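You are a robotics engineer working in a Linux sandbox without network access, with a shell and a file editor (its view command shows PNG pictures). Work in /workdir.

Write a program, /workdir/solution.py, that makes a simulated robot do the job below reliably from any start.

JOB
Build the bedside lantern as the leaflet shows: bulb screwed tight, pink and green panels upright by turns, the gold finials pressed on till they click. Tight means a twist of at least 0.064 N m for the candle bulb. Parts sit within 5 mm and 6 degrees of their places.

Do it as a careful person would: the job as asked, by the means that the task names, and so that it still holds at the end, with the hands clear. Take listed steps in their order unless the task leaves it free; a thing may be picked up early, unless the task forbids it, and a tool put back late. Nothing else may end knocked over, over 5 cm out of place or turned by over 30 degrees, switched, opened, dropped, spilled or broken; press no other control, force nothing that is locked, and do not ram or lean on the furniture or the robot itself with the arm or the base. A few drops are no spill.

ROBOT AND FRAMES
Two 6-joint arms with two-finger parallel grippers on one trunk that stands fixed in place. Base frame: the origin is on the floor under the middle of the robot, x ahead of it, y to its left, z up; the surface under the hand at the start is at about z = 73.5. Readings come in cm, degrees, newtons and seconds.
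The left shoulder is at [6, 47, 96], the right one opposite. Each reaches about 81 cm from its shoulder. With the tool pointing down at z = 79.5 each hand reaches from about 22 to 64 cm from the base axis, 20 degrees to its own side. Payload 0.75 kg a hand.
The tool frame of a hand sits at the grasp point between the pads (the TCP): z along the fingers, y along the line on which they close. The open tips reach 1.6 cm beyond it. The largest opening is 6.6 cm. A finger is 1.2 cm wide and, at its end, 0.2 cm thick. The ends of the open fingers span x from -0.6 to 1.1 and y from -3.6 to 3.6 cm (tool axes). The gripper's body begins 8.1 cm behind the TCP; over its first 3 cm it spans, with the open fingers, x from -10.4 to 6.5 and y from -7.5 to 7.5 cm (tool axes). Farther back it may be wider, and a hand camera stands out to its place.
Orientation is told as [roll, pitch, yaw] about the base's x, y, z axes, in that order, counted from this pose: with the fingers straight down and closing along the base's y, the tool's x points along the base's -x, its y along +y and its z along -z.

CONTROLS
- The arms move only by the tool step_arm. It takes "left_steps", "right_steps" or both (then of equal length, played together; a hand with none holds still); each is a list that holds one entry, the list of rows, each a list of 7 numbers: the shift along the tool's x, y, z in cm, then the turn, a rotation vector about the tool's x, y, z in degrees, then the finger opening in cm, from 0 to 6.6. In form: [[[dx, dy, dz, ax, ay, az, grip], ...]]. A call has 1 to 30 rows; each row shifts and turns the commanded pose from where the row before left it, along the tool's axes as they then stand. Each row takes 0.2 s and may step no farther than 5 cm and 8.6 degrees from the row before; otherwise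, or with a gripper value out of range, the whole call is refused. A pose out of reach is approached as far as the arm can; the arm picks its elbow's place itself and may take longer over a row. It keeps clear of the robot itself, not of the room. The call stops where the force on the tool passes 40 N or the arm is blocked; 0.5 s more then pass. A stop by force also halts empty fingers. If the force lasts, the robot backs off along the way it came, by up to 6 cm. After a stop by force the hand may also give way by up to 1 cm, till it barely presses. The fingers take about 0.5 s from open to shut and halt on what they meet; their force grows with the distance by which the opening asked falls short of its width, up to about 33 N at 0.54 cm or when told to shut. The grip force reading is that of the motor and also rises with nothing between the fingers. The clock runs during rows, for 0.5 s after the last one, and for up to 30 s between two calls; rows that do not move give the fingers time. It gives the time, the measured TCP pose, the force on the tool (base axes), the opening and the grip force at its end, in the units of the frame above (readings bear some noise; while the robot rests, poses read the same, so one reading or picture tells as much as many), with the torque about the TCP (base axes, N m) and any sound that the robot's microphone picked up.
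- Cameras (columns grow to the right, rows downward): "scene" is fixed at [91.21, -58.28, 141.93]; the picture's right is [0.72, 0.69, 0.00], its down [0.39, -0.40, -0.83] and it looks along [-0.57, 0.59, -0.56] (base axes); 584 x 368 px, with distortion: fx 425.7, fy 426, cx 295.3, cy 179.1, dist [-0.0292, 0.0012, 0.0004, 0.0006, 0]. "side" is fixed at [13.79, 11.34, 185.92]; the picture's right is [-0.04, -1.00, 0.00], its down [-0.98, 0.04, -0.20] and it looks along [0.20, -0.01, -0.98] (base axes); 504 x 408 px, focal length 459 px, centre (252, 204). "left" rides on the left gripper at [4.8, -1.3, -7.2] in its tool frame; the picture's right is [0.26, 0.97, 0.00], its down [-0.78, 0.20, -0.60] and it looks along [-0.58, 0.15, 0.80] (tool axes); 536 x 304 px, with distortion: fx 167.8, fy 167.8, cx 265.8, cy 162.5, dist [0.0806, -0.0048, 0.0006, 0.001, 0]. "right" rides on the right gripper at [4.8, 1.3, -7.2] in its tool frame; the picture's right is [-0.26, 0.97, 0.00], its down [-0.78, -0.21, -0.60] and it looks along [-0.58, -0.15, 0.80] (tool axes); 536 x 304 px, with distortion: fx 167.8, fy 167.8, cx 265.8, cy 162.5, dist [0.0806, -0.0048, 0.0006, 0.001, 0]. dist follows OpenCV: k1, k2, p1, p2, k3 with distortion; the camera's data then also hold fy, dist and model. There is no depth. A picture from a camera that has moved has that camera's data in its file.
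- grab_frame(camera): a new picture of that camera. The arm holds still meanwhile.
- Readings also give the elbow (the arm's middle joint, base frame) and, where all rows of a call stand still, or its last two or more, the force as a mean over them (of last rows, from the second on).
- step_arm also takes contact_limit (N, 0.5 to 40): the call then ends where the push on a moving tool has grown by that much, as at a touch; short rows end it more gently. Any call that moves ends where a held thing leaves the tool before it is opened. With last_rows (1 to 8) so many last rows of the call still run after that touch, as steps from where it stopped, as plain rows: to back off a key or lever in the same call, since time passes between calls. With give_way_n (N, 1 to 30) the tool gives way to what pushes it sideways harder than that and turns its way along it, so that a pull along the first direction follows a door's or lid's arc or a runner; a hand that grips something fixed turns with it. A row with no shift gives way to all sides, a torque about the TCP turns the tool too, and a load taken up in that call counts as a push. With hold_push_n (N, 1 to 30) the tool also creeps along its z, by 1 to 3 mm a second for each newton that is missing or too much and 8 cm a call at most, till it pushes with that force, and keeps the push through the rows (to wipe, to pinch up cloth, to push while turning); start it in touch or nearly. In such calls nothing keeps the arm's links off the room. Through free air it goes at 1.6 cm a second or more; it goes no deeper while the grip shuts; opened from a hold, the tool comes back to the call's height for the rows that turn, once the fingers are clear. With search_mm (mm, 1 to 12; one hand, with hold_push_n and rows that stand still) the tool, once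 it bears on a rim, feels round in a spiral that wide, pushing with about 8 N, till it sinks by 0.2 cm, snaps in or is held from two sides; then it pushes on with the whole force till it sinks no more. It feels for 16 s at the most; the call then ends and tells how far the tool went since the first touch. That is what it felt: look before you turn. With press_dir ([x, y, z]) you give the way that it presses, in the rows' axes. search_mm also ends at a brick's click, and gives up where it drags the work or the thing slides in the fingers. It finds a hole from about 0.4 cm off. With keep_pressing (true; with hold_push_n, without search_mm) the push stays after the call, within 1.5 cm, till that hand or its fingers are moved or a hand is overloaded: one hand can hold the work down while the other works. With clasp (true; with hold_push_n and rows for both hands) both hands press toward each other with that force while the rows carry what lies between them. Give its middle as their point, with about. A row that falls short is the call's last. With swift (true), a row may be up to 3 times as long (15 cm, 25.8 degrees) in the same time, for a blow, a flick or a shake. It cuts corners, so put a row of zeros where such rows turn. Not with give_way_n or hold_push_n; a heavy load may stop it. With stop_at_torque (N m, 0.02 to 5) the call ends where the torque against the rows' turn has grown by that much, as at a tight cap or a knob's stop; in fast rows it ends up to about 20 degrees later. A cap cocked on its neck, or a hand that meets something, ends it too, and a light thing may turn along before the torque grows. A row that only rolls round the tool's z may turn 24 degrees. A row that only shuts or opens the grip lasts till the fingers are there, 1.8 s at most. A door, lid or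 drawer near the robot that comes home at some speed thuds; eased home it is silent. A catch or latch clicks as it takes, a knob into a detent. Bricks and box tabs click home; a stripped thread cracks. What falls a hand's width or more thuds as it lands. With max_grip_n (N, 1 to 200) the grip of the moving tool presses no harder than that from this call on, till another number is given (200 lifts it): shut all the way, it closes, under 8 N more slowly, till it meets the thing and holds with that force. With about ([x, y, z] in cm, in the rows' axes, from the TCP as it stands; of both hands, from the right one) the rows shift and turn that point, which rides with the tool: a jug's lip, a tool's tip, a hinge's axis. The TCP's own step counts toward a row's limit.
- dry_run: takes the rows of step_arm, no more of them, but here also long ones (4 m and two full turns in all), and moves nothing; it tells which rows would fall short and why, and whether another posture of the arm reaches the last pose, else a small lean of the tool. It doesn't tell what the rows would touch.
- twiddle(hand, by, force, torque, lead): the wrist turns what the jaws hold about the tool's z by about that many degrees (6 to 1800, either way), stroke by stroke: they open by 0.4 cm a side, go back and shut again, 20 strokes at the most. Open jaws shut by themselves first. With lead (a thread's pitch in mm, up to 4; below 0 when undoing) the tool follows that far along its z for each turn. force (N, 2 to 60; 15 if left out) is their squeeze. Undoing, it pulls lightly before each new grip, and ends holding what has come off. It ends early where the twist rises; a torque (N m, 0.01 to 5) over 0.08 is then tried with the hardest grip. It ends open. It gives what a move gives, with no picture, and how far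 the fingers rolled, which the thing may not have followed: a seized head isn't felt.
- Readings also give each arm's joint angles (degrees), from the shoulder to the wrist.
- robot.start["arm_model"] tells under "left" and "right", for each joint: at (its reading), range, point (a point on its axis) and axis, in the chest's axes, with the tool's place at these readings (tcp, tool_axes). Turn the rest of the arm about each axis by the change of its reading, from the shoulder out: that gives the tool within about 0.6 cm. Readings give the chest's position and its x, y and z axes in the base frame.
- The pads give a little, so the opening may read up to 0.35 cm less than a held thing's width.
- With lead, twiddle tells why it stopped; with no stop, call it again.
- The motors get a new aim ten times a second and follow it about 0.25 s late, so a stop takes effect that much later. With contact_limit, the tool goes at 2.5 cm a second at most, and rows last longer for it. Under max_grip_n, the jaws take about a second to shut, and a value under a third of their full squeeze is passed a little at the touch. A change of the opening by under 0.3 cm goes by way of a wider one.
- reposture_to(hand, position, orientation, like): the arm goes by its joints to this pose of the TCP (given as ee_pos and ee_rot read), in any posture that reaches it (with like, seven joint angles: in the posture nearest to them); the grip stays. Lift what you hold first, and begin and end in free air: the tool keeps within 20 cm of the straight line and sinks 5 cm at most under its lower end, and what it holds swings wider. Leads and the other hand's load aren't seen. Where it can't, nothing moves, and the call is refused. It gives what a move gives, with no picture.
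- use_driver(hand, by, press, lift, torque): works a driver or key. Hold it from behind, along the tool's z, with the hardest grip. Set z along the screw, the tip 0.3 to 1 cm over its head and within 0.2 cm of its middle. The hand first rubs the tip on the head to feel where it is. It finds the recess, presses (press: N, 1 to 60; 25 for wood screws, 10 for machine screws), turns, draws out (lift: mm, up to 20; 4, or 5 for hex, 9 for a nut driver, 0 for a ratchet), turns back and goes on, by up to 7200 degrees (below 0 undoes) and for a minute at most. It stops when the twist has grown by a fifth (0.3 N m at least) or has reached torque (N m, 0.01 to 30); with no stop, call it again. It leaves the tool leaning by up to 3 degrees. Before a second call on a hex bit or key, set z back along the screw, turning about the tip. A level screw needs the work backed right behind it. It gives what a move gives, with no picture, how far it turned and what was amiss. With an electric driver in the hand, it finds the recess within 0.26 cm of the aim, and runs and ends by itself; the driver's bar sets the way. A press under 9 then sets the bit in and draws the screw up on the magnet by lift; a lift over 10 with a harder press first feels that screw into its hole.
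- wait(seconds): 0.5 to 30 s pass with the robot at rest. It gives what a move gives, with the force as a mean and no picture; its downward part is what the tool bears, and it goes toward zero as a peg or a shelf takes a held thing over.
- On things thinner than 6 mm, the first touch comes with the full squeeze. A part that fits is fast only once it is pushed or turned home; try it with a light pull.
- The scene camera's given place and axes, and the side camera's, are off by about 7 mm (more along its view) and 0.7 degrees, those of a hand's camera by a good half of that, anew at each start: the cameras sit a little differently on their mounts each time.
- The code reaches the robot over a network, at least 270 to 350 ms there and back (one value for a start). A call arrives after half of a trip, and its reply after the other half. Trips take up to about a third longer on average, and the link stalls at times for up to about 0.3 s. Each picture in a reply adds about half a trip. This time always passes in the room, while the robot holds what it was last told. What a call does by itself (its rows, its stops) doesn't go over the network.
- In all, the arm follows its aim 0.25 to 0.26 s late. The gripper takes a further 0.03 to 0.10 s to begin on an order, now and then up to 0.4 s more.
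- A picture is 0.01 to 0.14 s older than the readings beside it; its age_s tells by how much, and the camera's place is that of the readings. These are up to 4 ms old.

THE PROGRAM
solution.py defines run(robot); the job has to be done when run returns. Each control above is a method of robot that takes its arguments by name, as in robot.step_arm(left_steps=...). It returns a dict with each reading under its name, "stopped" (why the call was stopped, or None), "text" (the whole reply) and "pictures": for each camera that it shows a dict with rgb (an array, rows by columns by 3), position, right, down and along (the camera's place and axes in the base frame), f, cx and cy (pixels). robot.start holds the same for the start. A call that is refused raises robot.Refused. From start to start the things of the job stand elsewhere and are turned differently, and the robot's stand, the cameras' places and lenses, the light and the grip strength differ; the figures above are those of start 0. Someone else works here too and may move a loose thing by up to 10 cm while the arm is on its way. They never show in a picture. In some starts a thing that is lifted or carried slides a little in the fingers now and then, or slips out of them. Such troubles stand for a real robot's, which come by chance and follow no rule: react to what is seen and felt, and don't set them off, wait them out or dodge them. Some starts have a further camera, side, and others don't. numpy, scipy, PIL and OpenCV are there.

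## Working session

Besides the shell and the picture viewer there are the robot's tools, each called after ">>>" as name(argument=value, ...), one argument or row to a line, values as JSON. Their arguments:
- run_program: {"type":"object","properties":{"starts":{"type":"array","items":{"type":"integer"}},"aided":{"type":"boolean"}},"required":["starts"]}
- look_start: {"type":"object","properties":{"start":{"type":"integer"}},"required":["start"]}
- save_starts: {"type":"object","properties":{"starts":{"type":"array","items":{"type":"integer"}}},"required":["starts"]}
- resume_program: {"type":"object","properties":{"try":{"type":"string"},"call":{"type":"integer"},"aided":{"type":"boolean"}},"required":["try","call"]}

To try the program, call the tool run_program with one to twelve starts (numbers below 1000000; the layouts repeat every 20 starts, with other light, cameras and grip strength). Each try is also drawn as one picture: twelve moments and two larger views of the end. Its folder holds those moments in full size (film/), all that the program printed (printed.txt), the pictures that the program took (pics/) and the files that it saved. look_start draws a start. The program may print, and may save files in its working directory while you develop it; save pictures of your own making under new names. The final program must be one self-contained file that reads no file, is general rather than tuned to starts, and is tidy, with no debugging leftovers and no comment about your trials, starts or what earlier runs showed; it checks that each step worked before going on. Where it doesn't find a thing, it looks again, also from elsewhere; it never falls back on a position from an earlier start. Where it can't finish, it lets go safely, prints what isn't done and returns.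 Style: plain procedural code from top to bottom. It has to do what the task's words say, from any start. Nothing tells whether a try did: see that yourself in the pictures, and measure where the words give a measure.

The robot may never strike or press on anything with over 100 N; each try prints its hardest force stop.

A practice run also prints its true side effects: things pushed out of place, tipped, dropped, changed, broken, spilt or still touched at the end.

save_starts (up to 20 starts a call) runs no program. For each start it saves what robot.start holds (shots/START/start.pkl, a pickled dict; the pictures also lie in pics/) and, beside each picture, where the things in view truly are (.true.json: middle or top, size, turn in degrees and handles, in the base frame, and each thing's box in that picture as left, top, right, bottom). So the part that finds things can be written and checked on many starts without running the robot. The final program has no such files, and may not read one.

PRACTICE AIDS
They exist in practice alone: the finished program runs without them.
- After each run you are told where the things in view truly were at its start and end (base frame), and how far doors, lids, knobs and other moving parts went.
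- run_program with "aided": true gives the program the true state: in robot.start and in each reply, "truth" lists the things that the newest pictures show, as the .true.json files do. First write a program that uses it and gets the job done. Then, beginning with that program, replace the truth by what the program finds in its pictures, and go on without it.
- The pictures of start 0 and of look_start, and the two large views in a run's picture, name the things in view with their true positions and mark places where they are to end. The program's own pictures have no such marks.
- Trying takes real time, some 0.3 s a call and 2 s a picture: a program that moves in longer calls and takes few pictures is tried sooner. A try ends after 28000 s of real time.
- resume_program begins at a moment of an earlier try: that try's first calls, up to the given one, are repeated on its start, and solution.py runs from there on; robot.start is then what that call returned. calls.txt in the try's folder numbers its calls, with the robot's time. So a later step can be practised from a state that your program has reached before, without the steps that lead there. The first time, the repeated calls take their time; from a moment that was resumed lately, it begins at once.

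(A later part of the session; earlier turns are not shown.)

```bash
cd /workdir && cat src/p7.py; cat mk.sh; cat rec.py; cat dev.py
```

```text
# ---------------------------------------------------------------- looking round

COUNTS = {"base": 1, "crown": 1, "post": 6, "green": 3, "pink": 3, "bulb": 1, "ring": 1, "finial": 6}
NAMES = {kind: [f"{kind} {k + 1}" for k in range(count)] if count > 1 else [kind] for kind, count in COUNTS.items()}
HOLDERS = {"post": "cup", "pink": "stand", "green": "stand"}
SEATS = {"bulb": [("base", shift(z=4.2))], "post": [("base", corner @ shift(z=2)) for corner in CORNERS],
         "pink": [("base", slot @ shift(z=2)) for slot in SLOTS], "crown": [("base", shift(z=15.76))],
         "finial": [("crown", corner @ shift(z=1.08)) for corner in CORNERS]}
SEATS["green"] = SEATS["pink"]
VIEWS = {"right": [(-12, -48), (0, -44), (-13, -31), (-2, -26), (-8, -8), (7, -12)],
         "left": [(-16, 30), (-6, 35), (3, 28), (-16, 16), (-6, 19), (4, 10), (-4, 0)]}


def find_mat(robot):
    """Finds the mat that the kit lies on; if need be, looks again with the hands held higher."""
    pictures = robot.start["pictures"]
    for _ in range(3):
        for _, pose in proposals("mat", [prepare(pictures[camera], camera) for camera in pictures], turned(-15, 15.1, 1.5)):
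            declare("mat", [1.5, 1.5, 0, 0, 0, 1.5], "mat", None, pose)
            return
        for side in SIDES:
            follow(robot, side, [leaned(side, shift(z=6) @ pose_of(side), pose_of(side)[:3, 3] - 300 * Z)])
        pictures = {camera: robot.grab_frame(camera=camera)["pictures"][camera] for camera in pictures}
    raise Trouble("the kit wasn't found")


def missing():
    return [name for kind in WIDTH for name in NAMES[kind] if name not in things]


def free_seats(kind):
    return [seat for seat in SEATS.get(kind, []) if present(seat[0]) and not occupant(seat)]


def review(pictures):
    """Brings what is known up to date with these pictures: drops what has gone, and seeks what is missing."""
    angles = {side: arms[side]["angles"] for side in SIDES}
    for name in [name for names in NAMES.values() for name in names]:
        if present(name) and not carrier(name):
            due, share = agreement([name], pictures)
            if due > 12 and share < 0.45 * due / (due + 5):
                note("gone", name, due, share)
                del things[name]
    for _ in range(2):
        for kind, names in NAMES.items():
            wanted = [name for name in names if name not in things]
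            if wanted:
                find(wanted, pictures, free_seats(kind))
            for name in filter(present, wanted):
                if kind in HOLDERS and f"holder of {name}" not in things:
                    declare(f"holder of {name}", [0.1, 0.1, 0, 0, 0, 1], HOLDERS[kind], None, pose_of(name))
    for side in SIDES:
        set_angles(side, angles[side])
    note("missing", missing())


def take_views(robot, side, points, distance):
    park(robot, SIDES[side == "left"])
    pictures = []
    for point in points:
        cross(robot, side, view_of(side, point, distance), None if arms[side]["held"] else 6.6)
        pictures.append(look(robot, side))
    return pictures


def survey(robot, count):
    """Looks over the whole kit, each time from other places, and a second time if something is missing."""
    pictures = []
    for offset in (ring_of(4 * (count > 0), 0, 1, 137 * count), ring_of(4, 0, 1, 137 * count + 200)):
        for side, views in VIEWS.items():
            pictures += take_views(robot, side, apply(pose_of("mat"), [[x, y, 0] for x, y in views]) + offset, 38)
        review(pictures)
        if not missing():
            break


def look_round(robot, spot):
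    """Looks closely at what is round a spot."""
    side = min(SIDES, key=lambda side: length(spot - SHOULDER[side]))
    points = np.array([[spot[0] + x, spot[1] + y, MAT_TOP] for x, y in ((-7, -9), (2, -8), (2, 8), (-7, 9))])
    review(take_views(robot, side, points, 35))


# ---------------------------------------------------------------- the job

THREAD = 0.255      # cm that the bulb sinks in a turn
ROUNDS = 4


def farthest_first(seats, side):
    return sorted(seats, key=lambda seat: -length(seat_pose(seat)[:3, 3] - SHOULDER[side]))


def sits(kind, seat):
    """Whether a seat holds a part of this kind as it should."""
    name = occupant(seat)
    if name is None or kind_of(name) != kind or (kind == "finial" and name not in known["done"]):
        return False
    foot, lean = offset_from(name, seat)
    return length(foot[:2]) < 0.45 and foot[2] < 0.45 and lean < 5.5


def fill(robot, kind, seats):
    """Fills these seats, one after the other, with parts of a kind, and then looks whether all sit well."""
    if all(sits(kind, seat) for seat in seats):
        return
    for k, seat in enumerate(seats):
        for tries in itertools.count():
            if sits(kind, seat):
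                break
            checkpoint()
            names = [name for name in filter(present, NAMES[kind])
                     if name not in map(occupant, seats[:k]) and name not in known["done"]]
            if not names or tries > 4:
                raise Trouble(f"no {kind} could be put in its place")
            side = next((side for side in SIDES if arms[side]["held"]), None)
            if side is None:
                relays = free_spots(2, 6, 5) if kind == "finial" else free_seats(kind)
                relays = [relay for relay in relays if relay is not seat]
                side, name, grasp, known["goal"] = next_move([occupant(seat)] if occupant(seat) else names, seat, relays)
                pick(robot, side, name, grasp)
            place(robot, side, known["goal"])
    if kind != "bulb":
        look_round(robot, seat_pose(SEATS["bulb"][0])[:3, 3])
    note("sits", [(occupant(seat), *offset_from(occupant(seat), seat)) for seat in seats if occupant(seat)])
    if not all(sits(kind, seat) for seat in seats):
        raise Trouble(f"a {kind} doesn't sit as it should")


def put_back(robot):
    """Sets what the hands hold back where it came from."""
    for side in SIDES:
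        if arms[side]["held"]:
            place(robot, side, arms[side]["origin"])


def draw_base_near(robot):
    """Slides the empty base to where both arms can work on it, if it stands far off."""
    def remoteness(pose):
        return max(length(pose[:2, 3] - SHOULDER[side][:2]) + 6 * (side == "left") for side in SIDES)
    spots = free_spots(9.5, 11.5, 1, "base")
    if len(family("base")) > 1 or not spots or remoteness(pose_of("base")) < max(69, remoteness(seat_pose(spots[0])) + 2):
        return
    put_back(robot)
    side, _, grasp, goal = next_move(["base"], spots[0], [])
    reach_for(robot, side, "base", grasp)
    shut(robot, side, "base")
    start, way = pose_of(side), (seat_pose(goal) - pose_of("base"))[:3, 3] * [1, 1, 0]
    follow(robot, side, [shift(*way * k / 4) @ start for k in range(1, 5)], 0.6)
    things["base"]["pivot"] = things["base"]["pivot"] + (pose_of(side) - start)[:3, 3] * [1, 1, 0]
    loosen("base", doubt("base"))
    open_up(robot, side, "base")
    inspect(robot, side, "base", free=False)
    rise(robot, side)
    inspect(robot, side, "base")
    note("drawn", pose_of("base")[:3, 3], seat_pose(goal)[:3, 3])


def stroke(robot, side):
    """Turns the gripped bulb on, pressing it lightly, till the twist rises.  Gives the degrees turned."""
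    arm = arms[side]
    play(robot, side, push_rows(side, 5, pose_of(side)[:3, 3]))
    before, step = arm["angles"][5], shift(z=THREAD * 8 / 360) @ spin(8)
    rows = [row for _ in range(30) for row in rows_to(side, arm["command"] @ step)]
    reply = call(robot, "step_arm", **{side + "_steps": [rows]}, stop_at_torque=0.1)
    if reply["stopped"]:
        resume_control(robot, side)
    note("stroke", (arm["angles"][5] - before) / DEG, reply[side + "_moment"], arm["force"], arm["opening"])
    return (arm["angles"][5] - before) / DEG * SIGN[side]


def tighten(robot):
    """Screws the bulb in, stroke by stroke, till it has sunk and twice won't turn on."""
    checkpoint()
    side = min(SIDES, key=lambda side: length(pose_of("base")[:3, 3] - SHOULDER[side]))
    seat, stops = SEATS["bulb"][0], 0

    def start_pose():
        axis = apply(seat_pose(seat), [0, 0, offset_from("bulb", seat)[0][2] + 5.5])
        return leaned(side, hand_over(side, axis, 0, 120), axis)

    reach_for(robot, side, "bulb", inverse(pose_of("bulb")) @ start_pose())
    for _ in range(12):
        shut(robot, side, "bulb")
        degrees = stroke(robot, side)
        open_up(robot, side, "bulb")
        things["bulb"]["pivot"] = things["bulb"]["pivot"] - Z * THREAD * degrees / 360
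        loosen("base", [0.2, 0.2, 0, 0, 0, 8])
        follow(robot, side, [start_pose()], 3.6)
        inspect(robot, side, "bulb", "base")
        stops = stops + 1 if degrees < (200 if stops == 0 else 60) else 0
        note("bulb", *offset_from("bulb", seat), pose_of("base")[:2, 3], heading(pose_of("base")[:3, 0]))
        if stops >= 2 and offset_from("bulb", seat)[0][2] < -0.5:
            known["done"].add("bulb")
            rise(robot, side)
            return
        follow(robot, side, [start_pose()], 1.2)
    raise Trouble("the bulb doesn't get tight")


def panel_seats(kind):
    """Every other slot: pink begins with the slot that is hardest to reach."""
    farthest = farthest_first(SEATS[kind], "left")[0]
    first = known.setdefault("first slot", [seat is farthest for seat in SEATS[kind]].index(True))
    return farthest_first(SEATS[kind][(first + PANELS.index(kind)) % 2::2], "left")


def build(robot):
    """Takes the leaflet's steps in their order, passing over what is done."""
    if not present("base"):
        raise Trouble("the base wasn't found")
    if "bulb" not in known["done"] and not MODE:
        draw_base_near(robot)
        fill(robot, "bulb", SEATS["bulb"])
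        tighten(robot)
    if "crown" not in known["done"]:
        if MODE: draw_base_near(robot)
        fill(robot, "post", farthest_first(SEATS["post"], "left"))
        for kind in PANELS * (MODE != 1):
            fill(robot, kind, panel_seats(kind))
        fill(robot, "crown", SEATS["crown"])
        known["done"].add("crown")
    if not present("crown"):
        raise Trouble("the crown isn't to be seen")
    fill(robot, "finial", farthest_first(SEATS["finial"], "right"))


def draw_back(robot):
    """Takes the hands up, clear of everything, and forgets what has slipped out of them."""
    for side in SIDES:
        name = arms[side]["held"]
        if name and not holding(side, kind_of(name)):
            arms[side]["held"] = None
            del things[name]
        elif not name and arms[side]["grip"] == 0:
            set_grip(robot, side, min(6.6, arms[side]["opening"] + 1.6))
        rise(robot, side)


def recover(robot, count):
    """After a trouble: finds out anew where things are, and how a held part lies in the fingers."""
    spot = pose_of(known["busy"])[:3, 3]
    draw_back(robot)
    look_round(robot, spot)
    if missing():
        survey(robot, count)
    for side in SIDES:
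        name = arms[side]["held"]
        for spot in free_spots(2, 4, 1) if name else ():
            park(robot, SIDES[side == "left"])
            loosen(name, doubt(name))
            bring(robot, side, spot)
            note("gauged", known["mean"][things[name]["slot"]])
            rise(robot, side)


def wind_up(robot):
    """Sets down what is still held, and takes the hands clear."""
    try:
        draw_back(robot)
        put_back(robot)
    except Trouble as trouble:
        print(f"While setting a part down: {trouble}.")
    for side in SIDES:
        try:
            if arms[side]["held"]:
                follow(robot, side, [shift(z=MAT_TOP - lowest(pose_of(side), outfit(0, load_of(side)))) @ pose_of(side)], 0.6)
                let_go(robot, side, (None, pose_of(arms[side]["held"])))
            park(robot, side)
        except Trouble as trouble:
            print(f"While taking the {side} hand clear: {trouble}.")


def not_done():
    """The steps of the job that aren't known to be done."""
    steps = ["bulb"] * ("bulb" not in known["done"])
    for kind in ("post", *PANELS, "crown", "finial"):
        if sum(present(seat[0]) and sits(kind, seat) for seat in SEATS[kind]) < COUNTS[kind]:
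            steps.append(kind)
    return steps


def run(robot):
    global MODE
    MODE = 1 + int(abs(robot.start["left_ee_pos"][0]) * 100 + 0.5) % 2
    set_up(robot.start)
    note("MODE", MODE)
    for count in range(ROUNDS):
        try:
            if "mat" not in things:
                for side in SIDES:
                    resume_control(robot, side)
                find_mat(robot)
                survey(robot, 0)
            else:
                recover(robot, count)
            build(robot)
            break
        except Trouble as trouble:
            note("TROUBLE", trouble)
            print(f"Trouble: {trouble}.")
    if "mat" in things:
        wind_up(robot)
    print("Not done: " + ", ".join(not_done()) + "." if not_done() else "The lantern is built.")

MODE = 0
#!/bin/bash
# dev build: ./mk.sh [exp.py|-] [run start call]   (with run/start/call: embeds that checkpoint for resume_program)
cd /workdir; X=$1; [ "$X" = "-" ] && X=; cat src/p[0-9].py $X rec.py > solution.py
[ -n "$2" ] && python - >> solution.py <<P
import pickle,base64,glob
cp=pickle.load(open(glob.glob('runs/%03d_start$3*'%int('$2'))[0]+'/cp.pkl','rb'))
print('RESUME = (%d, %r)'%($4,base64.b64encode(cp[$4])))
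P
python -c "import ast;ast.parse(open('solution.py').read())"


import pickle, time, copy, traceback, base64, zlib
LOG = []
_CP = {}
def _strip(reply):
    out = dict(reply)
    if "pictures" in out:
        out["pictures"] = {k: {**p, "rgb": cv2.imencode(".png", p["rgb"], [cv2.IMWRITE_PNG_COMPRESSION, 1])[1]} for k, p in out["pictures"].items()}
    return out
def _snap():
    return dict(mean=known["mean"].copy(), sd=np.sqrt(abs(np.diag(known["cov"]))), things=copy.deepcopy(things), arms=copy.deepcopy(arms))
def note(*a):
    with np.printoptions(precision=2, suppress=True, linewidth=200):
        line = "[%d %.0fs] " % (len(LOG) - 1, _T[0]) + " ".join(("%.2f" % x) if isinstance(x, (float, np.floating)) else str(x) for x in a)
    with open("notes.txt", "a") as f: f.write(line + "\n")
_T = [0]
def checkpoint():
    _CP[len(LOG) - 1] = zlib.compress(pickle.dumps((known, things, arms)))
    note("CHECKPOINT")
class Spy:
    def __init__(self, robot):
        self._r = robot; self.start = robot.start; self.Refused = robot.Refused
        LOG.append(dict(name="start", kw={}, out=_strip(robot.start)))
    def __getattr__(self, name):
        def f(**kw):
            pre = copy.deepcopy(arms)
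            try: out = getattr(self._r, name)(**kw)
            except self._r.Refused as e:
                note("REFUSED", name, e); raise
            LOG.append(dict(name=name, kw=kw, out=_strip(out), arms=pre))
            _T[0] = out.get("time", _T[0])
            odd = [l for l in out.get("text", "").split("\n") if not l.startswith(("left_", "right_", "chest", "time", "left joints", "right joints"))] if name != "grab_frame" else []
            if odd: note(name, odd)
            return out
        return f
_look = look
def look(robot, side, *a, **k):
    before = known["mean"].copy()
    picture = _look(robot, side, *a, **k)
    LOG[-1]["snaps"] = {side: dict(_snap(), before=before, match=picture.get("match"))}
    return picture
_run = run
def run(robot):
    t = time.process_time()
    try:
        robot = Spy(robot)
        if "RESUME" in globals():
            LOG.extend([dict(name="", kw={}, out={})] * RESUME[0])
            kn, th, ar = pickle.loads(zlib.decompress(base64.b64decode(RESUME[1])))
            things.update(th); arms.update(ar); known.update(kn)
            globals().get("experiment", build)(robot)
        else: _run(robot)
    except Exception:
        note(traceback.format_exc()); print(traceback.format_exc()[-200:])
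    finally:
        note("cpu", time.process_time() - t)
        pickle.dump(LOG, open("log.pkl", "wb"))
        pickle.dump(_CP, open("cp.pkl", "wb"))
import sys,time
from util import load,truth,log,pic,sheet,save,up,gam,ortho,virt
import pickle,glob
for f in sorted(glob.glob('/workdir/src/p[0-9].py')): exec(compile(open(f).read(),f,'exec'))
np.set_printoptions(precision=2,suppress=True,linewidth=190)
KIND={'lantern base':'base','lantern post':'post','plum blossom panel':'pink','bamboo panel':'green','gold finial':'finial','lantern crown':'crown'}
def overlay(picture,camera,k=2,box=None,g=.65,names=None):
    names=names or bodies(); e=outlines(picture,pose_of(camera),names)
    eye,world,outward,rows=place_edges(e,names,camera)
    im=gam(up(picture['rgb'],k),g).copy()
    if len(world):
        off,found=seek_edges(picture,eye,world,outward,e,np.full(len(world),2.5))
        for u,o,f in zip(project(picture,eye,world)[0],off,found):
            col=(0,255,0) if f and abs(o)<.6 else (255,255,0) if f and o>0 else (0,200,255) if f else (255,0,255)
            cv2.circle(im,(int((u[0]+.5)*k*8-4),int((u[1]+.5)*k*8-4)),6,col,-1,cv2.LINE_AA,3)
    return im if box is None else im[box[1]*k:box[3]*k,box[0]*k:box[2]*k]
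def from_truth(s,sp=.05):
    n={}
    for t in truth(s):
        k=KIND[t['name']]; n[k]=n.get(k,0)+1; name=k if k in('base','crown') else f'{k} {n[k]}'
        yaw=t['yaw']+(0 if k in('base','crown') else 0)
        P=shift(*t['centre'][:2],t['foot_top_z'][0])@spin(yaw)
        declare(name,[sp,sp,0,0,0,.7 if k not in('post','finial') else 0],k,None,P)
        if k=='post': declare(f'cup {n[k]}',[sp,sp,0,0,0,0],'cup',None,P)
        if k in('pink','green'): declare(f'stand {k} {n[k]}',[sp,sp,0,0,0,.7],'stand',None,P)
def at_picture(side,picture):
    T=camera_pose(picture)@inverse(things[side+' camera']['pose']); set_angles(side,joints_for(side,T))
def st(n): return known['mean'][things[n]['slot']]
def sd(n): return np.sqrt(np.diag(known['cov']))[things[n]['slot']]
def restore(f='t1.pkl'):
    P,th,cov=pickle.load(open(f,'rb')); set_up(log('003')[0][2]); things.update(th); known['cov']=cov; return P
def goto(P,i):
    m,a,side,p,rep=P[i]; take_readings(rep); known['mean']=m.copy(); arms[side]['angles']=a; return side,p
def zoom(p,camera,at,size=6,px=500,names=None,upv=Z,dots=True,g=.6):
    eye=pose_of(camera); at=np.array(at,float); a=at-eye[:3,3]; D=length(a); a=a/D; r=unit(np.cross(a,upv)); dn=np.cross(a,r)
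    U,V=np.meshgrid(*[(np.arange(px)-px/2+.5)/px*size]*2)
    im=gam(sample(p['rgb'],project(p,eye,at+U[...,None]*r+V[...,None]*dn)[0]),g).copy()
    if dots:
        names=names or bodies(); e=outlines(p,eye,names); _,W,O,_=place_edges(e,names,camera); W=W-eye[:3,3]; W=W/(W@a)[:,None]*D
        for w in W:
            u=np.array([w@r,w@dn])/size*px+px/2-.5
            if abs(u).max()<3000: cv2.circle(im,(int(u[0]*8),int(u[1]*8)),10,(0,255,0),-1,cv2.LINE_AA,3)
    return im
def unstrip(o):
    if 'pictures' in o:
        for p in o['pictures'].values():
            if p['rgb'].ndim<3: p['rgb']=cv2.imdecode(p['rgb'],cv2.IMREAD_COLOR)
    return o
def folder(r,s=None): return sorted(glob.glob(f'/workdir/runs/{r:03d}_start{s}' if s is not None else f'/workdir/runs/{r:03d}_*'))[0]
def rlog(r,s=None):
    L=pickle.load(open(folder(r,s)+'/log.pkl','rb')); unstrip(L[0]['out']); return L
def rpic(L,i): c,p=list(unstrip(L[i]['out'])['pictures'].items())[0]; return prepare(p,c)
def jump(L,i):
    cam,S=list(L[i]['snaps'].items())[0]
    things.clear(); things.update(S['things']); arms.update(S['arms']); known['mean']=S['mean'].copy(); known['cov']=np.diag(S['sd']**2)
    return cam,rpic(L,i)
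def shots(L): return [i for i,l in enumerate(L) if l['name']=='grab_frame']
def scat(x,y,c=None,title='',size=(300,260)):
    im=np.full((size[1],size[0],3),255,np.uint8); x=np.array(x,float);y=np.array(y,float); c=np.zeros(len(x),int) if c is None else np.unique(c,return_inverse=True)[1]
    cols=[(0,0,255),(255,0,0),(0,160,0),(200,150,0),(180,0,180),(0,180,180),(0,0,0),(120,120,120)]
    x0,x1,y0,y1=x.min(),x.max()+1e-9,y.min(),y.max()+1e-9; f=lambda a,b:(int(10+(a-x0)/(x1-x0)*(size[0]-20)),int(size[1]-18-(b-y0)/(y1-y0)*(size[1]-40)))
    cv2.line(im,f(x0,0),f(x1,0),(200,200,200))
    for a,b,k in zip(x,y,c): cv2.circle(im,f(a,b),1,cols[k%8],-1)
    cv2.putText(im,'%s y %.2f..%.2f'%(title,y0,y1),(2,13),0,.45,(0,0,0)); cv2.putText(im,'x %.2f..%.2f'%(x0,x1),(2,size[1]-3),0,.45,(0,0,0)); im[:,-1]=0; im[-1]=0
    return im
def note(*a): print(*[("%.2f"%x) if isinstance(x,(float,np.floating)) else x for x in a])
def checkpoint(): pass
def wire(p,camera,at,size,px,segs,upv,g=.5):
    im=zoom(p,camera,at,size,px,None,upv,False,g); eye=pose_of(camera); a=np.array(at)-eye[:3,3]; D=length(a); a=a/D; r=unit(np.cross(a,upv)); dn=np.cross(a,r)
    for col,W in segs:
        W=np.array(W)-eye[:3,3]; W=W/(W@a)[:,None]*D; u=np.c_[W@r,W@dn]/size*px+px/2-.5
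        cv2.polylines(im,[(u*8).astype(np.int32)],False,col,1,cv2.LINE_AA,3)
    return im
def panel_wire(n):
    T=pose_of(n); return [((0,255,0),apply(T,[[-2.93,y,13.5],[-2.93,y,0],[2.93,y,0],[2.93,y,13.5],[-2.93,y,13.5]])) for y in(-.21,.21)]
```

```bash
cd /workdir && ls runs; grep -v "^\S* \S* find\|paper" runs/012_start30/notes.txt | awk '/plan/{c++} c>=7' | cut -c1-200 | head -230
```

```text
002_start3
003_start13
004_start2
004_start4
005_start0
005_start10
005_start16
005_start7
005_start8
005_start9
006_start0
006_start13
006_start3
006_start9
007_start9
008_start9
009_start9
010_start9
011_start0
011_start13
011_start16
011_start18
011_start3
011_start7
011_start8
011_start9
012_start16
012_start18
012_start20
012_start27
012_start29
012_start3
012_start30
012_start8
[180 295s] plan 1.12 left pink 3  10.00
[182 302s] inspect pink 3 27/0.97
[184 304s] inspect pink 3 41/0.75
[186 307s] inspect pink 3 52/0.78
[186 307s] at pink 3 [-0.02  0.03  0.01]
[187 308s] opening 0.38
[189 310s] inspect pink 3 37/0.91
[189 310s] held [-0.09 -0.01 -0.04  0.63 -0.08  0.07]
[192 318s] inspect pink 3 33/0.89 base 66/1.00
[194 322s] inspect pink 3 28/0.56 base 70/0.99
[196 325s] inspect pink 3 34/0.52 base 57/0.93
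[196 325s] again 0.98 [-0.09 -0.02 -0.25  1.94  0.37 -0.04]
[196 325s] hover [0.24 0.22 0.45] 0.94 [-0.09 -0.02 -0.25  1.94  0.37 -0.04]
[198 327s] inspect pink 3 34/0.80 base 56/0.89
[198 327s] hover [ 0.1   0.21 -0.31] 0.94 [-0.08 -0.02 -0.23  2.02  0.37 -0.12]
[199 331s] between [-0.27  0.    1.11] [  8.2 -10.7  -0.3]
[200 333s] lower 0.95 [-0.33 -0.21  0.69] [ 5.1 -7.5  1.8]
[201 334s] lower 0.45 [-0.28 -0.19  0.24] [-0.9  0.8 -0.8]
[202 336s] lower -0.20 [-0.29 -0.34  0.21] [ 3.4 -6.1  6.8]
[204 337s] inspect pink 3 42/0.59 base 51/0.96
[206 340s] inspect pink 3 26/0.84 base 58/0.97
[206 340s] placed pink 3 [ 0.01  0.09 -0.06] 1.58
[206 340s] CHECKPOINT
[206 340s] plan 0.79 left pink 1  0.00
[208 345s] inspect pink 1 30/0.89
[210 348s] inspect pink 1 58/0.90
[212 350s] inspect pink 1 67/0.83
[212 350s] at pink 1 [-0.02 -0.04 -0.08]
[213 352s] opening 0.39
[215 354s] inspect pink 1 47/0.79
[215 354s] held [-0.09 -0.02 -0.01 -0.28  0.1  -0.19]
[218 361s] inspect pink 1 43/0.94 base 53/0.99
[220 364s] inspect pink 1 36/0.87 base 60/0.90
[222 367s] inspect pink 1 44/0.96 base 46/0.59
[222 367s] hover [ 0.05  0.15 -0.1 ] 1.47 [-0.08 -0.03 -0.06 -0.2  -0.24 -0.16]
[223 371s] between [0.04 0.06 1.59] [-1.8  0.9  0.3]
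[224 373s] lower 0.95 [-0.1   0.07  1.1 ] [ 0.5 -0.5  3. ]
[225 374s] lower 0.45 [-0.05  0.09  0.63] [-0.2 -0.9  3.9]
[226 376s] lower -0.20 [-0.13  0.1   0.1 ] [ 1.6 -1.7  9.3]
[228 378s] inspect pink 1 56/0.90 base 43/0.63
[230 380s] inspect pink 1 20/0.98 base 65/0.88
[230 380s] placed pink 1 [-0.03  0.08  0.21] 0.17
[230 380s] CHECKPOINT
[230 380s] plan 0.93 left pink 2  0.00
[232 385s] inspect pink 2 27/0.77
[234 388s] inspect pink 2 50/0.76
[236 390s] inspect pink 2 67/0.83
[236 390s] at pink 2 [0.07 0.04 0.04]
[237 392s] opening 0.38
[239 394s] inspect pink 2 51/0.79
[239 394s] held [-0.06 -0.03 -0.01  0.53  0.42 -0.37]
[242 402s] inspect pink 2 34/0.73 base 31/0.94
[244 405s] inspect pink 2 39/0.89 base 45/0.86
[246 408s] inspect pink 2 37/0.28 base 66/0.88
[246 408s] again 0.26 [ 0.43  0.03  0.02 -0.26  7.13 -0.83]
[246 408s] TROUBLE the pink 2 isn't where it was
[255 424s] missing []
[257 429s] inspect pink 2 46/0.93
[259 432s] inspect pink 2 47/0.93
[259 432s] gauged [-0.01 -0.1  -0.54 -0.11 -0.32 -0.22]
[260 436s] CHECKPOINT
[262 440s] inspect pink 2 36/0.80 base 32/0.90
[264 444s] inspect pink 2 35/0.88 base 56/0.87
[266 446s] inspect pink 2 35/0.20 base 68/0.88
[266 446s] again 0.33 [ 0.34 -0.08 -0.42 -0.71  7.63  0.37]
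[266 446s] hover [ 0.04 -0.15  0.13] 1.46 [ 0.   -0.1  -0.62 -0.2  -0.35 -0.35]
[267 451s] between [-0.31  0.26  2.04] [ 0.9 -1.2 11.2]
[268 453s] lower 0.95 [-0.49 -0.15  2.02] [ 1.1 -1.1 18.8]
[270 455s] inspect pink 2 34/0.32 base 68/0.88
[270 455s] again 0.29 [ 0.35 -0.07 -0.36 -0.57  8.47  0.37]
[270 455s] hover [-0.03 -0.16  0.24] 1.28 [ 0.   -0.1  -0.64 -0.22 -0.35 -0.3 ]
[271 459s] between [-0.22  0.3   2.08] [-0.9 -0.1  9.2]
[272 461s] lower 0.95 [-0.39 -0.24  1.99] [ 0.7  0.5 18.5]
[274 463s] inspect pink 2 35/0.29 base 67/0.90
[274 463s] again 0.32 [ 0.34 -0.09 -0.51 -0.39  6.39  0.67]
[274 463s] hover [-0.07  0.04  0.14] 1.56 [-0.   -0.1  -0.66 -0.23 -0.35 -0.26]
[275 468s] between [-0.21  0.29  2.07] [-1.5 -1.3 10.5]
[276 470s] lower 0.95 [-0.37 -0.28  1.97] [ 1.9 -1.8 18.6]
[278 472s] inspect pink 2 35/0.36 base 68/0.88
[278 472s] again 0.44 [-0.04 -0.15 -0.77  1.14 -2.32  2.22]
[278 472s] hover [ 0.16 -0.05  0.09] 1.65 [-0.   -0.1  -0.65 -0.24 -0.33 -0.21]
[279 476s] between [-0.25  0.68  1.58] [-0.4 -1.7  2.8]
[280 478s] lower 0.95 [-0.3   0.63  0.98] [-0.8 -0.3  4.6]
[281 480s] lower 0.45 [-0.31  0.63  0.59] [-1.  -0.1  6.2]
[282 481s] lower -0.20 [-0.4   0.22  0.51] [ 0.4  0.1 17.3]
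[284 483s] inspect pink 2 47/0.30 base 68/0.87
[284 483s] again 0.97 [-0.08  0.03  0.07 -1.62 -3.93 -1.61]
[286 486s] inspect pink 2 4/1.00 base 73/0.90
[286 486s] placed pink 2 [-0.03  0.08  0.13] 4.70
[294 498s] missing []
[294 498s] sits [('pink 3', array([ 0.17,  0.06, -0.05]), np.float64(1.869892391489816)), ('pink 1', array([-0.1 ,  0.05,  0.1 ]), np.float64(0.06088407485024586)), ('pink 2', array([0.04, 0.24, 0.03]
[294 498s] TROUBLE a pink doesn't sit as it should
[302 510s] missing []
[302 510s] CHECKPOINT
[302 510s] plan 2.37 left pink 2  0.00
[304 517s] inspect pink 2 0/0.00
[306 520s] inspect pink 2 22/0.31
[306 520s] again 0.43 [ 0.23 -0.19  0.06 -1.51 -5.69 -1.01]
[308 522s] inspect pink 2 45/0.40
[308 522s] again 0.38 [ 0.16 -0.21  0.09 -1.64 -5.8  -1.16]
[308 522s] at pink 2 [-0.03  0.04  0.07]
[309 524s] opening 0.44
[311 526s] inspect pink 2 36/0.63
[311 526s] held [ 0.05  0.02 -0.01  0.43  0.22  0.14]
[314 532s] inspect pink 2 38/0.67 base 48/0.95
[316 535s] inspect pink 2 40/0.73 base 56/0.88
[318 538s] inspect pink 2 37/0.24 base 67/0.88
[318 538s] again 0.32 [ 0.27 -0.   -0.06  0.02  5.05  0.06]
[318 538s] hover [ 0.07 -0.2  -0.09] 1.29 [ 0.09  0.01 -0.02  0.28 -0.03  0.23]
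[319 542s] between [-0.14  0.3   1.86] [-2.2  2.5  9.4]
[320 544s] lower 0.95 [-0.25 -0.4   1.81] [ 0.4  0.4 18.9]
[322 546s] inspect pink 2 37/0.37 base 67/0.88
[322 546s] again 0.41 [ 0.32  0.   -0.1   0.06 10.27 -0.87]
[322 546s] hover [ 0.02 -0.06  0.04] 1.61 [ 0.11  0.01 -0.02  0.27 -0.13  0.25]
[323 551s] between [-0.31  0.34  1.91] [-1.2  0.2 10.7]
[324 552s] lower 0.95 [-0.36 -0.22  1.87] [ 1.1  0.3 18.9]
[326 554s] inspect pink 2 37/0.32 base 67/0.88
[326 554s] again 0.32 [ 0.24  0.03 -0.08  0.06  6.86 -0.75]
[326 554s] hover [ 0.09 -0.07 -0.11] 1.63 [ 0.13  0.01 -0.02  0.28 -0.19  0.3 ]
[327 559s] between [0.07 0.11 1.39] [ 1.5 -1.7  2.9]
[328 560s] lower 0.95 [0.02 0.04 1.  ] [-0.7 -0.7  3.4]
[329 562s] lower 0.45 [-0.    0.12  0.44] [-0.2  0.7  3.6]
[330 564s] lower -0.20 [-0.04  0.04 -0.06] [-0.1 -1.3 10.1]
[332 565s] inspect pink 2 45/0.80 base 70/0.87
[334 568s] inspect pink 2 12/0.66 base 71/0.92
[334 568s] placed pink 2 [-0.    0.02  0.12] 0.31
[342 580s] missing []
[342 580s] sits [('pink 3', array([ 0.17,  0.05, -0.06]), np.float64(1.8289459620049535)), ('pink 1', array([-0.1 ,  0.05,  0.08]), np.float64(0.09099804450384755)), ('pink 2', array([-0.03, -0.  , -0
[342 580s] CHECKPOINT
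[342 580s] plan 0.88 left green 1  0.00
[344 586s] inspect green 1 28/0.86
[346 588s] inspect green 1 52/0.88
[348 591s] inspect green 1 67/0.93
[348 591s] at green 1 [0.09 0.01 0.09]
[349 593s] opening 0.39
[351 594s] inspect green 1 50/0.64
[351 594s] held [-0.11 -0.02 -0.02 -0.15 -0.25 -0.23]
[354 602s] inspect green 1 48/0.81 base 43/0.98
[356 605s] inspect green 1 34/0.91 base 56/0.84
[358 608s] inspect green 1 42/0.94 base 46/0.85
[358 608s] hover [ 0.15  0.13 -0.33] 1.28 [-0.11 -0.02 -0.09 -0.27 -0.35 -0.27]
[359 612s] between [ 0.15 -0.16  1.6 ] [-1.1  1.1  2.9]
[360 614s] lower 0.95 [ 0.07 -0.57  1.57] [ 5.9 -4.  12.6]
[362 616s] inspect green 1 45/0.92 base 45/0.84
[362 616s] hover [-0.09  0.1  -0.16] 1.34 [-0.11 -0.02 -0.11 -0.25 -0.38 -0.27]
[363 620s] between [-0.09 -0.19  1.55] [ 6.  -6.1  7.3]
[364 621s] lower 0.95 [-0.14 -0.39  1.54] [ 3.6 -1.9 12.1]
[366 624s] inspect green 1 45/0.70 base 47/0.87
[366 624s] hover [ 0.13 -0.02 -0.28] 1.63 [-0.11 -0.02 -0.13 -0.28 -0.37 -0.26]
[367 628s] between [-0.05  0.09  1.59] [-1.8  1.9  4. ]
[368 629s] lower 0.95 [-0.14 -0.16  1.58] [ 0.9 -0.4 11.5]
[370 632s] inspect green 1 44/0.90 base 44/0.86
[370 632s] hover [ 0.08  0.02 -0.16] 1.44 [-0.11 -0.02 -0.15 -0.23 -0.38 -0.26]
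[371 636s] between [-0.03  0.21  1.53] [ 10.5 -10.3  -0.6]
[372 637s] lower 0.95 [-0.11 -0.02  1.  ] [ 1.8 -1.   3.9]
[373 639s] lower 0.45 [-0.1  -0.04  0.59] [ 0.1 -1.4  2.8]
[374 640s] lower -0.20 [-0.17 -0.16  0.1 ] [ 4.6 -3.4  9.2]
[376 642s] inspect green 1 56/0.95 base 39/0.82
[378 645s] inspect green 1 18/0.96 base 53/1.00
[378 645s] placed green 1 [-0.02  0.07  0.25] 0.04
[378 645s] CHECKPOINT
[378 645s] plan 0.87 left green 2  0.00
[380 650s] inspect green 2 30/0.94
[382 652s] inspect green 2 55/0.88
[384 655s] inspect green 2 69/0.89
[384 655s] at green 2 [0.13 0.06 0.06]
[385 656s] opening 0.39
[387 658s] inspect green 2 51/0.76
[387 658s] held [-0.08 -0.01 -0.03  0.12 -0.08 -0.07]
[390 666s] inspect green 2 40/0.93 base 28/0.89
[392 670s] inspect green 2 37/0.97 base 40/0.91
[394 673s] inspect green 2 34/1.00 base 67/0.85
[394 673s] hover [ 0.2   0.04 -0.37] 1.38 [-0.1  -0.02 -0.09 -0.08 -0.16 -0.17]
[395 677s] between [0.26 0.27 1.69] [ 5.  -8.  -1.9]
[396 679s] lower 0.95 [-0.05  0.59  1.61] [-0.5 -0.3 12.6]
[398 681s] inspect green 2 34/0.97 base 66/0.85
[398 681s] hover [-0.04  0.2   0.08] 1.49 [-0.1  -0.02 -0.1  -0.13 -0.18 -0.19]
[399 685s] between [0.35 0.3  1.69] [ 0.6 -3.   2.8]
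[400 687s] lower 0.95 [-0.06  0.63  1.63] [ 2.1 -5.5 14.1]
[402 689s] inspect green 2 33/1.00 base 66/0.83
[402 689s] hover [ 0.11 -0.06 -0.33] 1.42 [-0.11 -0.02 -0.12 -0.16 -0.22 -0.18]
[403 693s] between [0.39 0.04 1.69] [ 0.4 -0.8  0.3]
[404 695s] lower 0.95 [0.09 0.3  1.19] [ 1.  -0.7  2.9]
[405 696s] lower 0.45 [0.09 0.31 0.66] [ 0.9 -1.7  2.5]
[406 698s] lower -0.20 [0.07 0.31 0.18] [-0.6  0.5  6.5]
[408 699s] inspect green 2 46/0.93 base 61/0.83
[410 702s] inspect green 2 17/0.98 base 64/0.88
[410 702s] placed green 2 [-0.02  0.03  0.15] 0.39
[410 702s] CHECKPOINT
[410 702s] plan 0.98 left green 3  0.00
[412 708s] inspect green 3 29/0.95
[414 710s] inspect green 3 52/0.79
[416 713s] inspect green 3 65/0.88
[416 713s] at green 3 [-0.05 -0.04 -0.02]
[417 715s] opening 0.37
[419 717s] inspect green 3 50/0.67
[419 717s] held [-0.1  -0.02 -0.03 -0.09 -0.13 -0.13]
[422 725s] inspect green 3 49/0.95 base 40/0.98
[424 729s] inspect green 3 35/0.93 base 42/0.78
[426 732s] inspect green 3 44/0.92 base 32/0.69
[426 732s] hover [0.06 0.2  0.1 ] 1.39 [-0.11 -0.02 -0.1  -0.05 -0.11 -0.06]
[427 736s] between [ 0.06 -0.25  1.67] [-1.2  2.   2.3]
[428 738s] lower 0.95 [0.05 0.59 1.61] [ 2.2 -2.2 15.2]
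[430 740s] inspect green 3 44/0.86 base 33/0.67
[430 740s] hover [0.14 0.2  0.08] 1.49 [-0.11 -0.02 -0.12 -0.1  -0.13 -0.06]
[431 744s] between [ 0.05 -0.25  1.64] [ 0.4 -0.3  7.5]
[432 746s] lower 0.95 [0.04 0.36 1.61] [ 0.5 -2.  16.4]
[434 748s] inspect green 3 45/0.85 base 33/0.73
[434 748s] hover [ 0.1  -0.07 -0.21] 1.78 [-0.1  -0.03 -0.14 -0.15 -0.09 -0.05]
[435 752s] between [ 0.05 -0.44  1.54] [ 2.9 -1.1  1.1]
[436 753s] lower 0.95 [-0.   -0.3   0.95] [-1.1  1.7  2.7]
[437 755s] lower 0.45 [-0.01 -0.29  0.49] [-0.9  1.2  4.8]
[438 757s] lower -0.20 [-0.   -0.05  0.15] [ 1.2  0.2 11.6]
[440 758s] inspect green 3 55/0.68 base 30/0.20
[440 758s] again 0.20 [ 0.21 -0.08 -0.01  0.    0.   -1.6 ]
[440 758s] TROUBLE the base isn't where it was
[449 772s] gone pink 3 111.12 0.17
[449 772s] missing ['pink 3']
[477 818s] missing ['pink 3']
[505 870s] missing ['pink 3']
[505 870s] CHECKPOINT
[505 870s] plan 1.71 right pink 2  28.00
[508 901s] inspect pink 2 19/0.80
[510 904s] inspect pink 2 42/0.64
[512 906s] inspect pink 2 45/0.65
[512 906s] at pink 2 [-0.13 -0.12 -0.15]
[513 908s] opening 0.39
[515 910s] inspect pink 2 53/0.72
[515 910s] held [-0.01  0.03  0.   -0.16 -0.26 -0.03]
[518 917s] inspect pink 2 68/0.55 base 0/0.00
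```

```bash
cd /workdir && grep -H "missing\|TROUBLE\|gone" runs/012_start*/notes.txt | cut -c1-200 | sed 's/runs.012_start//; s/.notes.txt//' 
```

```text
16:[31 47s] missing []
16:[177 293s] missing []
16:[208 340s] missing []
16:[258 425s] TROUBLE the finial 1 isn't where it was
16:[267 438s] gone finial 1 52.23 0.21
16:[267 438s] missing []
16:[295 490s] TROUBLE the left arm was stopped: stopped in row 1 (left hand): the force on the tool passed its limit at 50 N (the readings are from after the stop); the command
16:[304 504s] missing []
16:[356 590s] TROUBLE the finial 1 doesn't go into its place
16:[365 603s] missing []
16:[402 664s] TROUBLE the finial 1 isn't where it was
18:[30 48s] missing ['bulb', 'pink 3']
18:[58 124s] missing []
18:[234 428s] missing []
18:[251 469s] TROUBLE the pink 3 isn't where it was
18:[260 486s] missing []
18:[260 486s] TROUBLE the pink 3 can't be brought to its place as it is held
18:[268 498s] missing []
18:[268 498s] TROUBLE the pink 3 can't be brought to its place as it is held
18:[276 510s] gone post 4 23.31 0.00
18:[276 510s] missing ['post 4']
18:[304 557s] missing []
18:[304 557s] TROUBLE the pink 3 can't be brought to its place as it is held
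20:[30 45s] missing ['finial 6']
20:[58 119s] missing ['finial 6']
20:[213 363s] missing []
20:[244 410s] missing []
20:[278 468s] TROUBLE the right arm was stopped: stopped in row 1 (right hand): the force on the tool passed its limit at 40 N (the readings are from after the stop); the comma
20:[288 488s] missing []
20:[327 551s] TROUBLE the right arm was stopped: stopped in row 1 (right hand): the force on the tool passed its limit at 42 N (the readings are from after the stop); the comma
20:[337 571s] missing []
20:[390 659s] TROUBLE the right arm was stopped: stopped in row 1 (right hand): the force on the tool passed its limit at 48 N (the readings are from after the stop); the comma
20:[400 678s] missing []
20:[421 717s] TROUBLE the right arm was stopped: stopped in row 1 (right hand): the force on the tool passed its limit at 50 N (the readings are from after the stop); the comma
27:[30 48s] missing []
27:[91 168s] TROUBLE the post 3 doesn't go into its place
27:[101 188s] missing []
27:[273 472s] missing []
27:[304 520s] missing []
27:[329 564s] TROUBLE the right arm was stopped: stopped in row 1 (right hand): the force on the tool passed its limit at 42 N (the readings are from after the stop); the comma
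27:[339 584s] missing []
27:[358 619s] TROUBLE the finial 2 isn't where it was
27:[368 639s] missing []
27:[388 674s] TROUBLE the right arm was stopped: stopped in row 1 (right hand): the force on the tool passed its limit at 40 N (the readings are from after the stop); the comma
29:[30 46s] missing []
29:[179 307s] missing []
29:[210 352s] missing []
29:[214 362s] TROUBLE the finial 4 isn't where it was
29:[223 376s] gone finial 4 59.20 0.00
29:[223 376s] missing []
29:[243 412s] TROUBLE the crown isn't where it was
29:[253 433s] gone crown 392.20 0.09
29:[253 433s] gone post 5 23.00 0.03
29:[253 433s] missing ['post 5', 'crown']
29:[281 480s] missing ['post 5', 'crown']
29:[309 537s] missing ['post 5', 'crown']
29:[312 570s] TROUBLE the finial 1 can't be brought to its place as it is held
29:[320 580s] missing ['post 5', 'crown']
29:[347 629s] missing ['post 5', 'crown']
29:[375 684s] missing ['post 5', 'crown']
29:[376 714s] TROUBLE the finial 1 can't be brought to its place as it is held
3:[30 46s] missing []
3:[109 190s] TROUBLE the post 1 doesn't go into its place
3:[119 208s] missing []
3:[239 401s] missing []
3:[256 441s] TROUBLE the pink 3 isn't where it was
3:[266 461s] missing []
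3:[267 468s] TROUBLE the pink 3 can't be brought to its place as it is held
3:[275 478s] missing []
3:[276 482s] TROUBLE the pink 3 can't be brought to its place as it is held
30:[31 47s] missing []
30:[180 295s] missing []
30:[246 408s] TROUBLE the pink 2 isn't where it was
30:[255 424s] missing []
30:[294 498s] missing []
30:[294 498s] TROUBLE a pink doesn't sit as it should
30:[302 510s] missing []
30:[342 580s] missing []
30:[440 758s] TROUBLE the base isn't where it was
30:[449 772s] gone pink 3 111.12 0.17
30:[449 772s] missing ['pink 3']
30:[477 818s] missing ['pink 3']
30:[505 870s] missing ['pink 3']
30:[584 1039s] TROUBLE the pink 2 doesn't go into its place
8:[30 46s] missing []
8:[197 336s] missing []
8:[228 384s] missing []
8:[253 426s] TROUBLE the right arm was stopped: stopped in row 1 (right hand): the force on the tool passed its limit at 44 N (the readings are from after the stop); the comman
8:[263 445s] missing []
8:[292 496s] TROUBLE the right arm was stopped: stopped in row 1 (right hand): the force on the tool passed its limit at 40 N (the readings are from after the stop); the comman
8:[302 515s] missing []
8:[317 546s] TROUBLE the finial 1 isn't where it was
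8:[327 565s] missing []
8:[366 632s] TROUBLE the right arm was stopped: stopped in row 1 (right hand): the force on the tool passed its limit at 40 N (the readings are from after the stop); the comman
```

```bash
cd /workdir && cat ov.py ov2.py; python ov.py 12 30:244,246,266,284
```

```text
from dev import *
# usage: ov.py run start:i,i,i start:i ...   (overlay crops)
r=int(sys.argv[1]); ims=[];lab=[]; box=(130,0,406,200); k=2; n=3
for a in sys.argv[2:]:
    if a=='full': box=None; k=1; continue
    if a=='full2': box=None; k=2; n=2; continue
    if a[0]=='r': r=int(a[1:]); continue
    s,I=a.split(':'); L=rlog(r,int(s))
    for i in map(int,I.split(',')):
        cam,p=jump(L,i); ims.append(overlay(p,cam+' camera',k,box)); lab.append(f'{s}:{i}')
sheet(ims,n,'v/a.png',lab)
from dev import *
# usage: ov2.py run size start:i,i ...  zoom on the held/named thing (name via n=...)
r=int(sys.argv[1]); size=float(sys.argv[2]); ims=[];lab=[]; name=None; z=1
for a in sys.argv[3:]:
    if a[:2]=='n=': name=a[2:].replace('_',' ') or None; continue
    if a[:2]=='z=': z=float(a[2:]); continue
    s,I=a.split(':'); L=rlog(r,int(s))
    for i in map(int,I.split(',')):
        i=min(j for j in shots(L) if j>=i); cam,p=jump(L,i); n=name or arms[cam]['held']
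        at=apply(pose_of(n),[0,0,z]) if n in things else apply(pose_of(cam),[0,0,1])
        ims.append(zoom(p,cam+' camera',at,size,300,upv=pose_of(cam)[:3,0])); lab.append(f'{s}:{i}')
sheet(ims,min(5,len(ims)),'v/a.png',lab)
```

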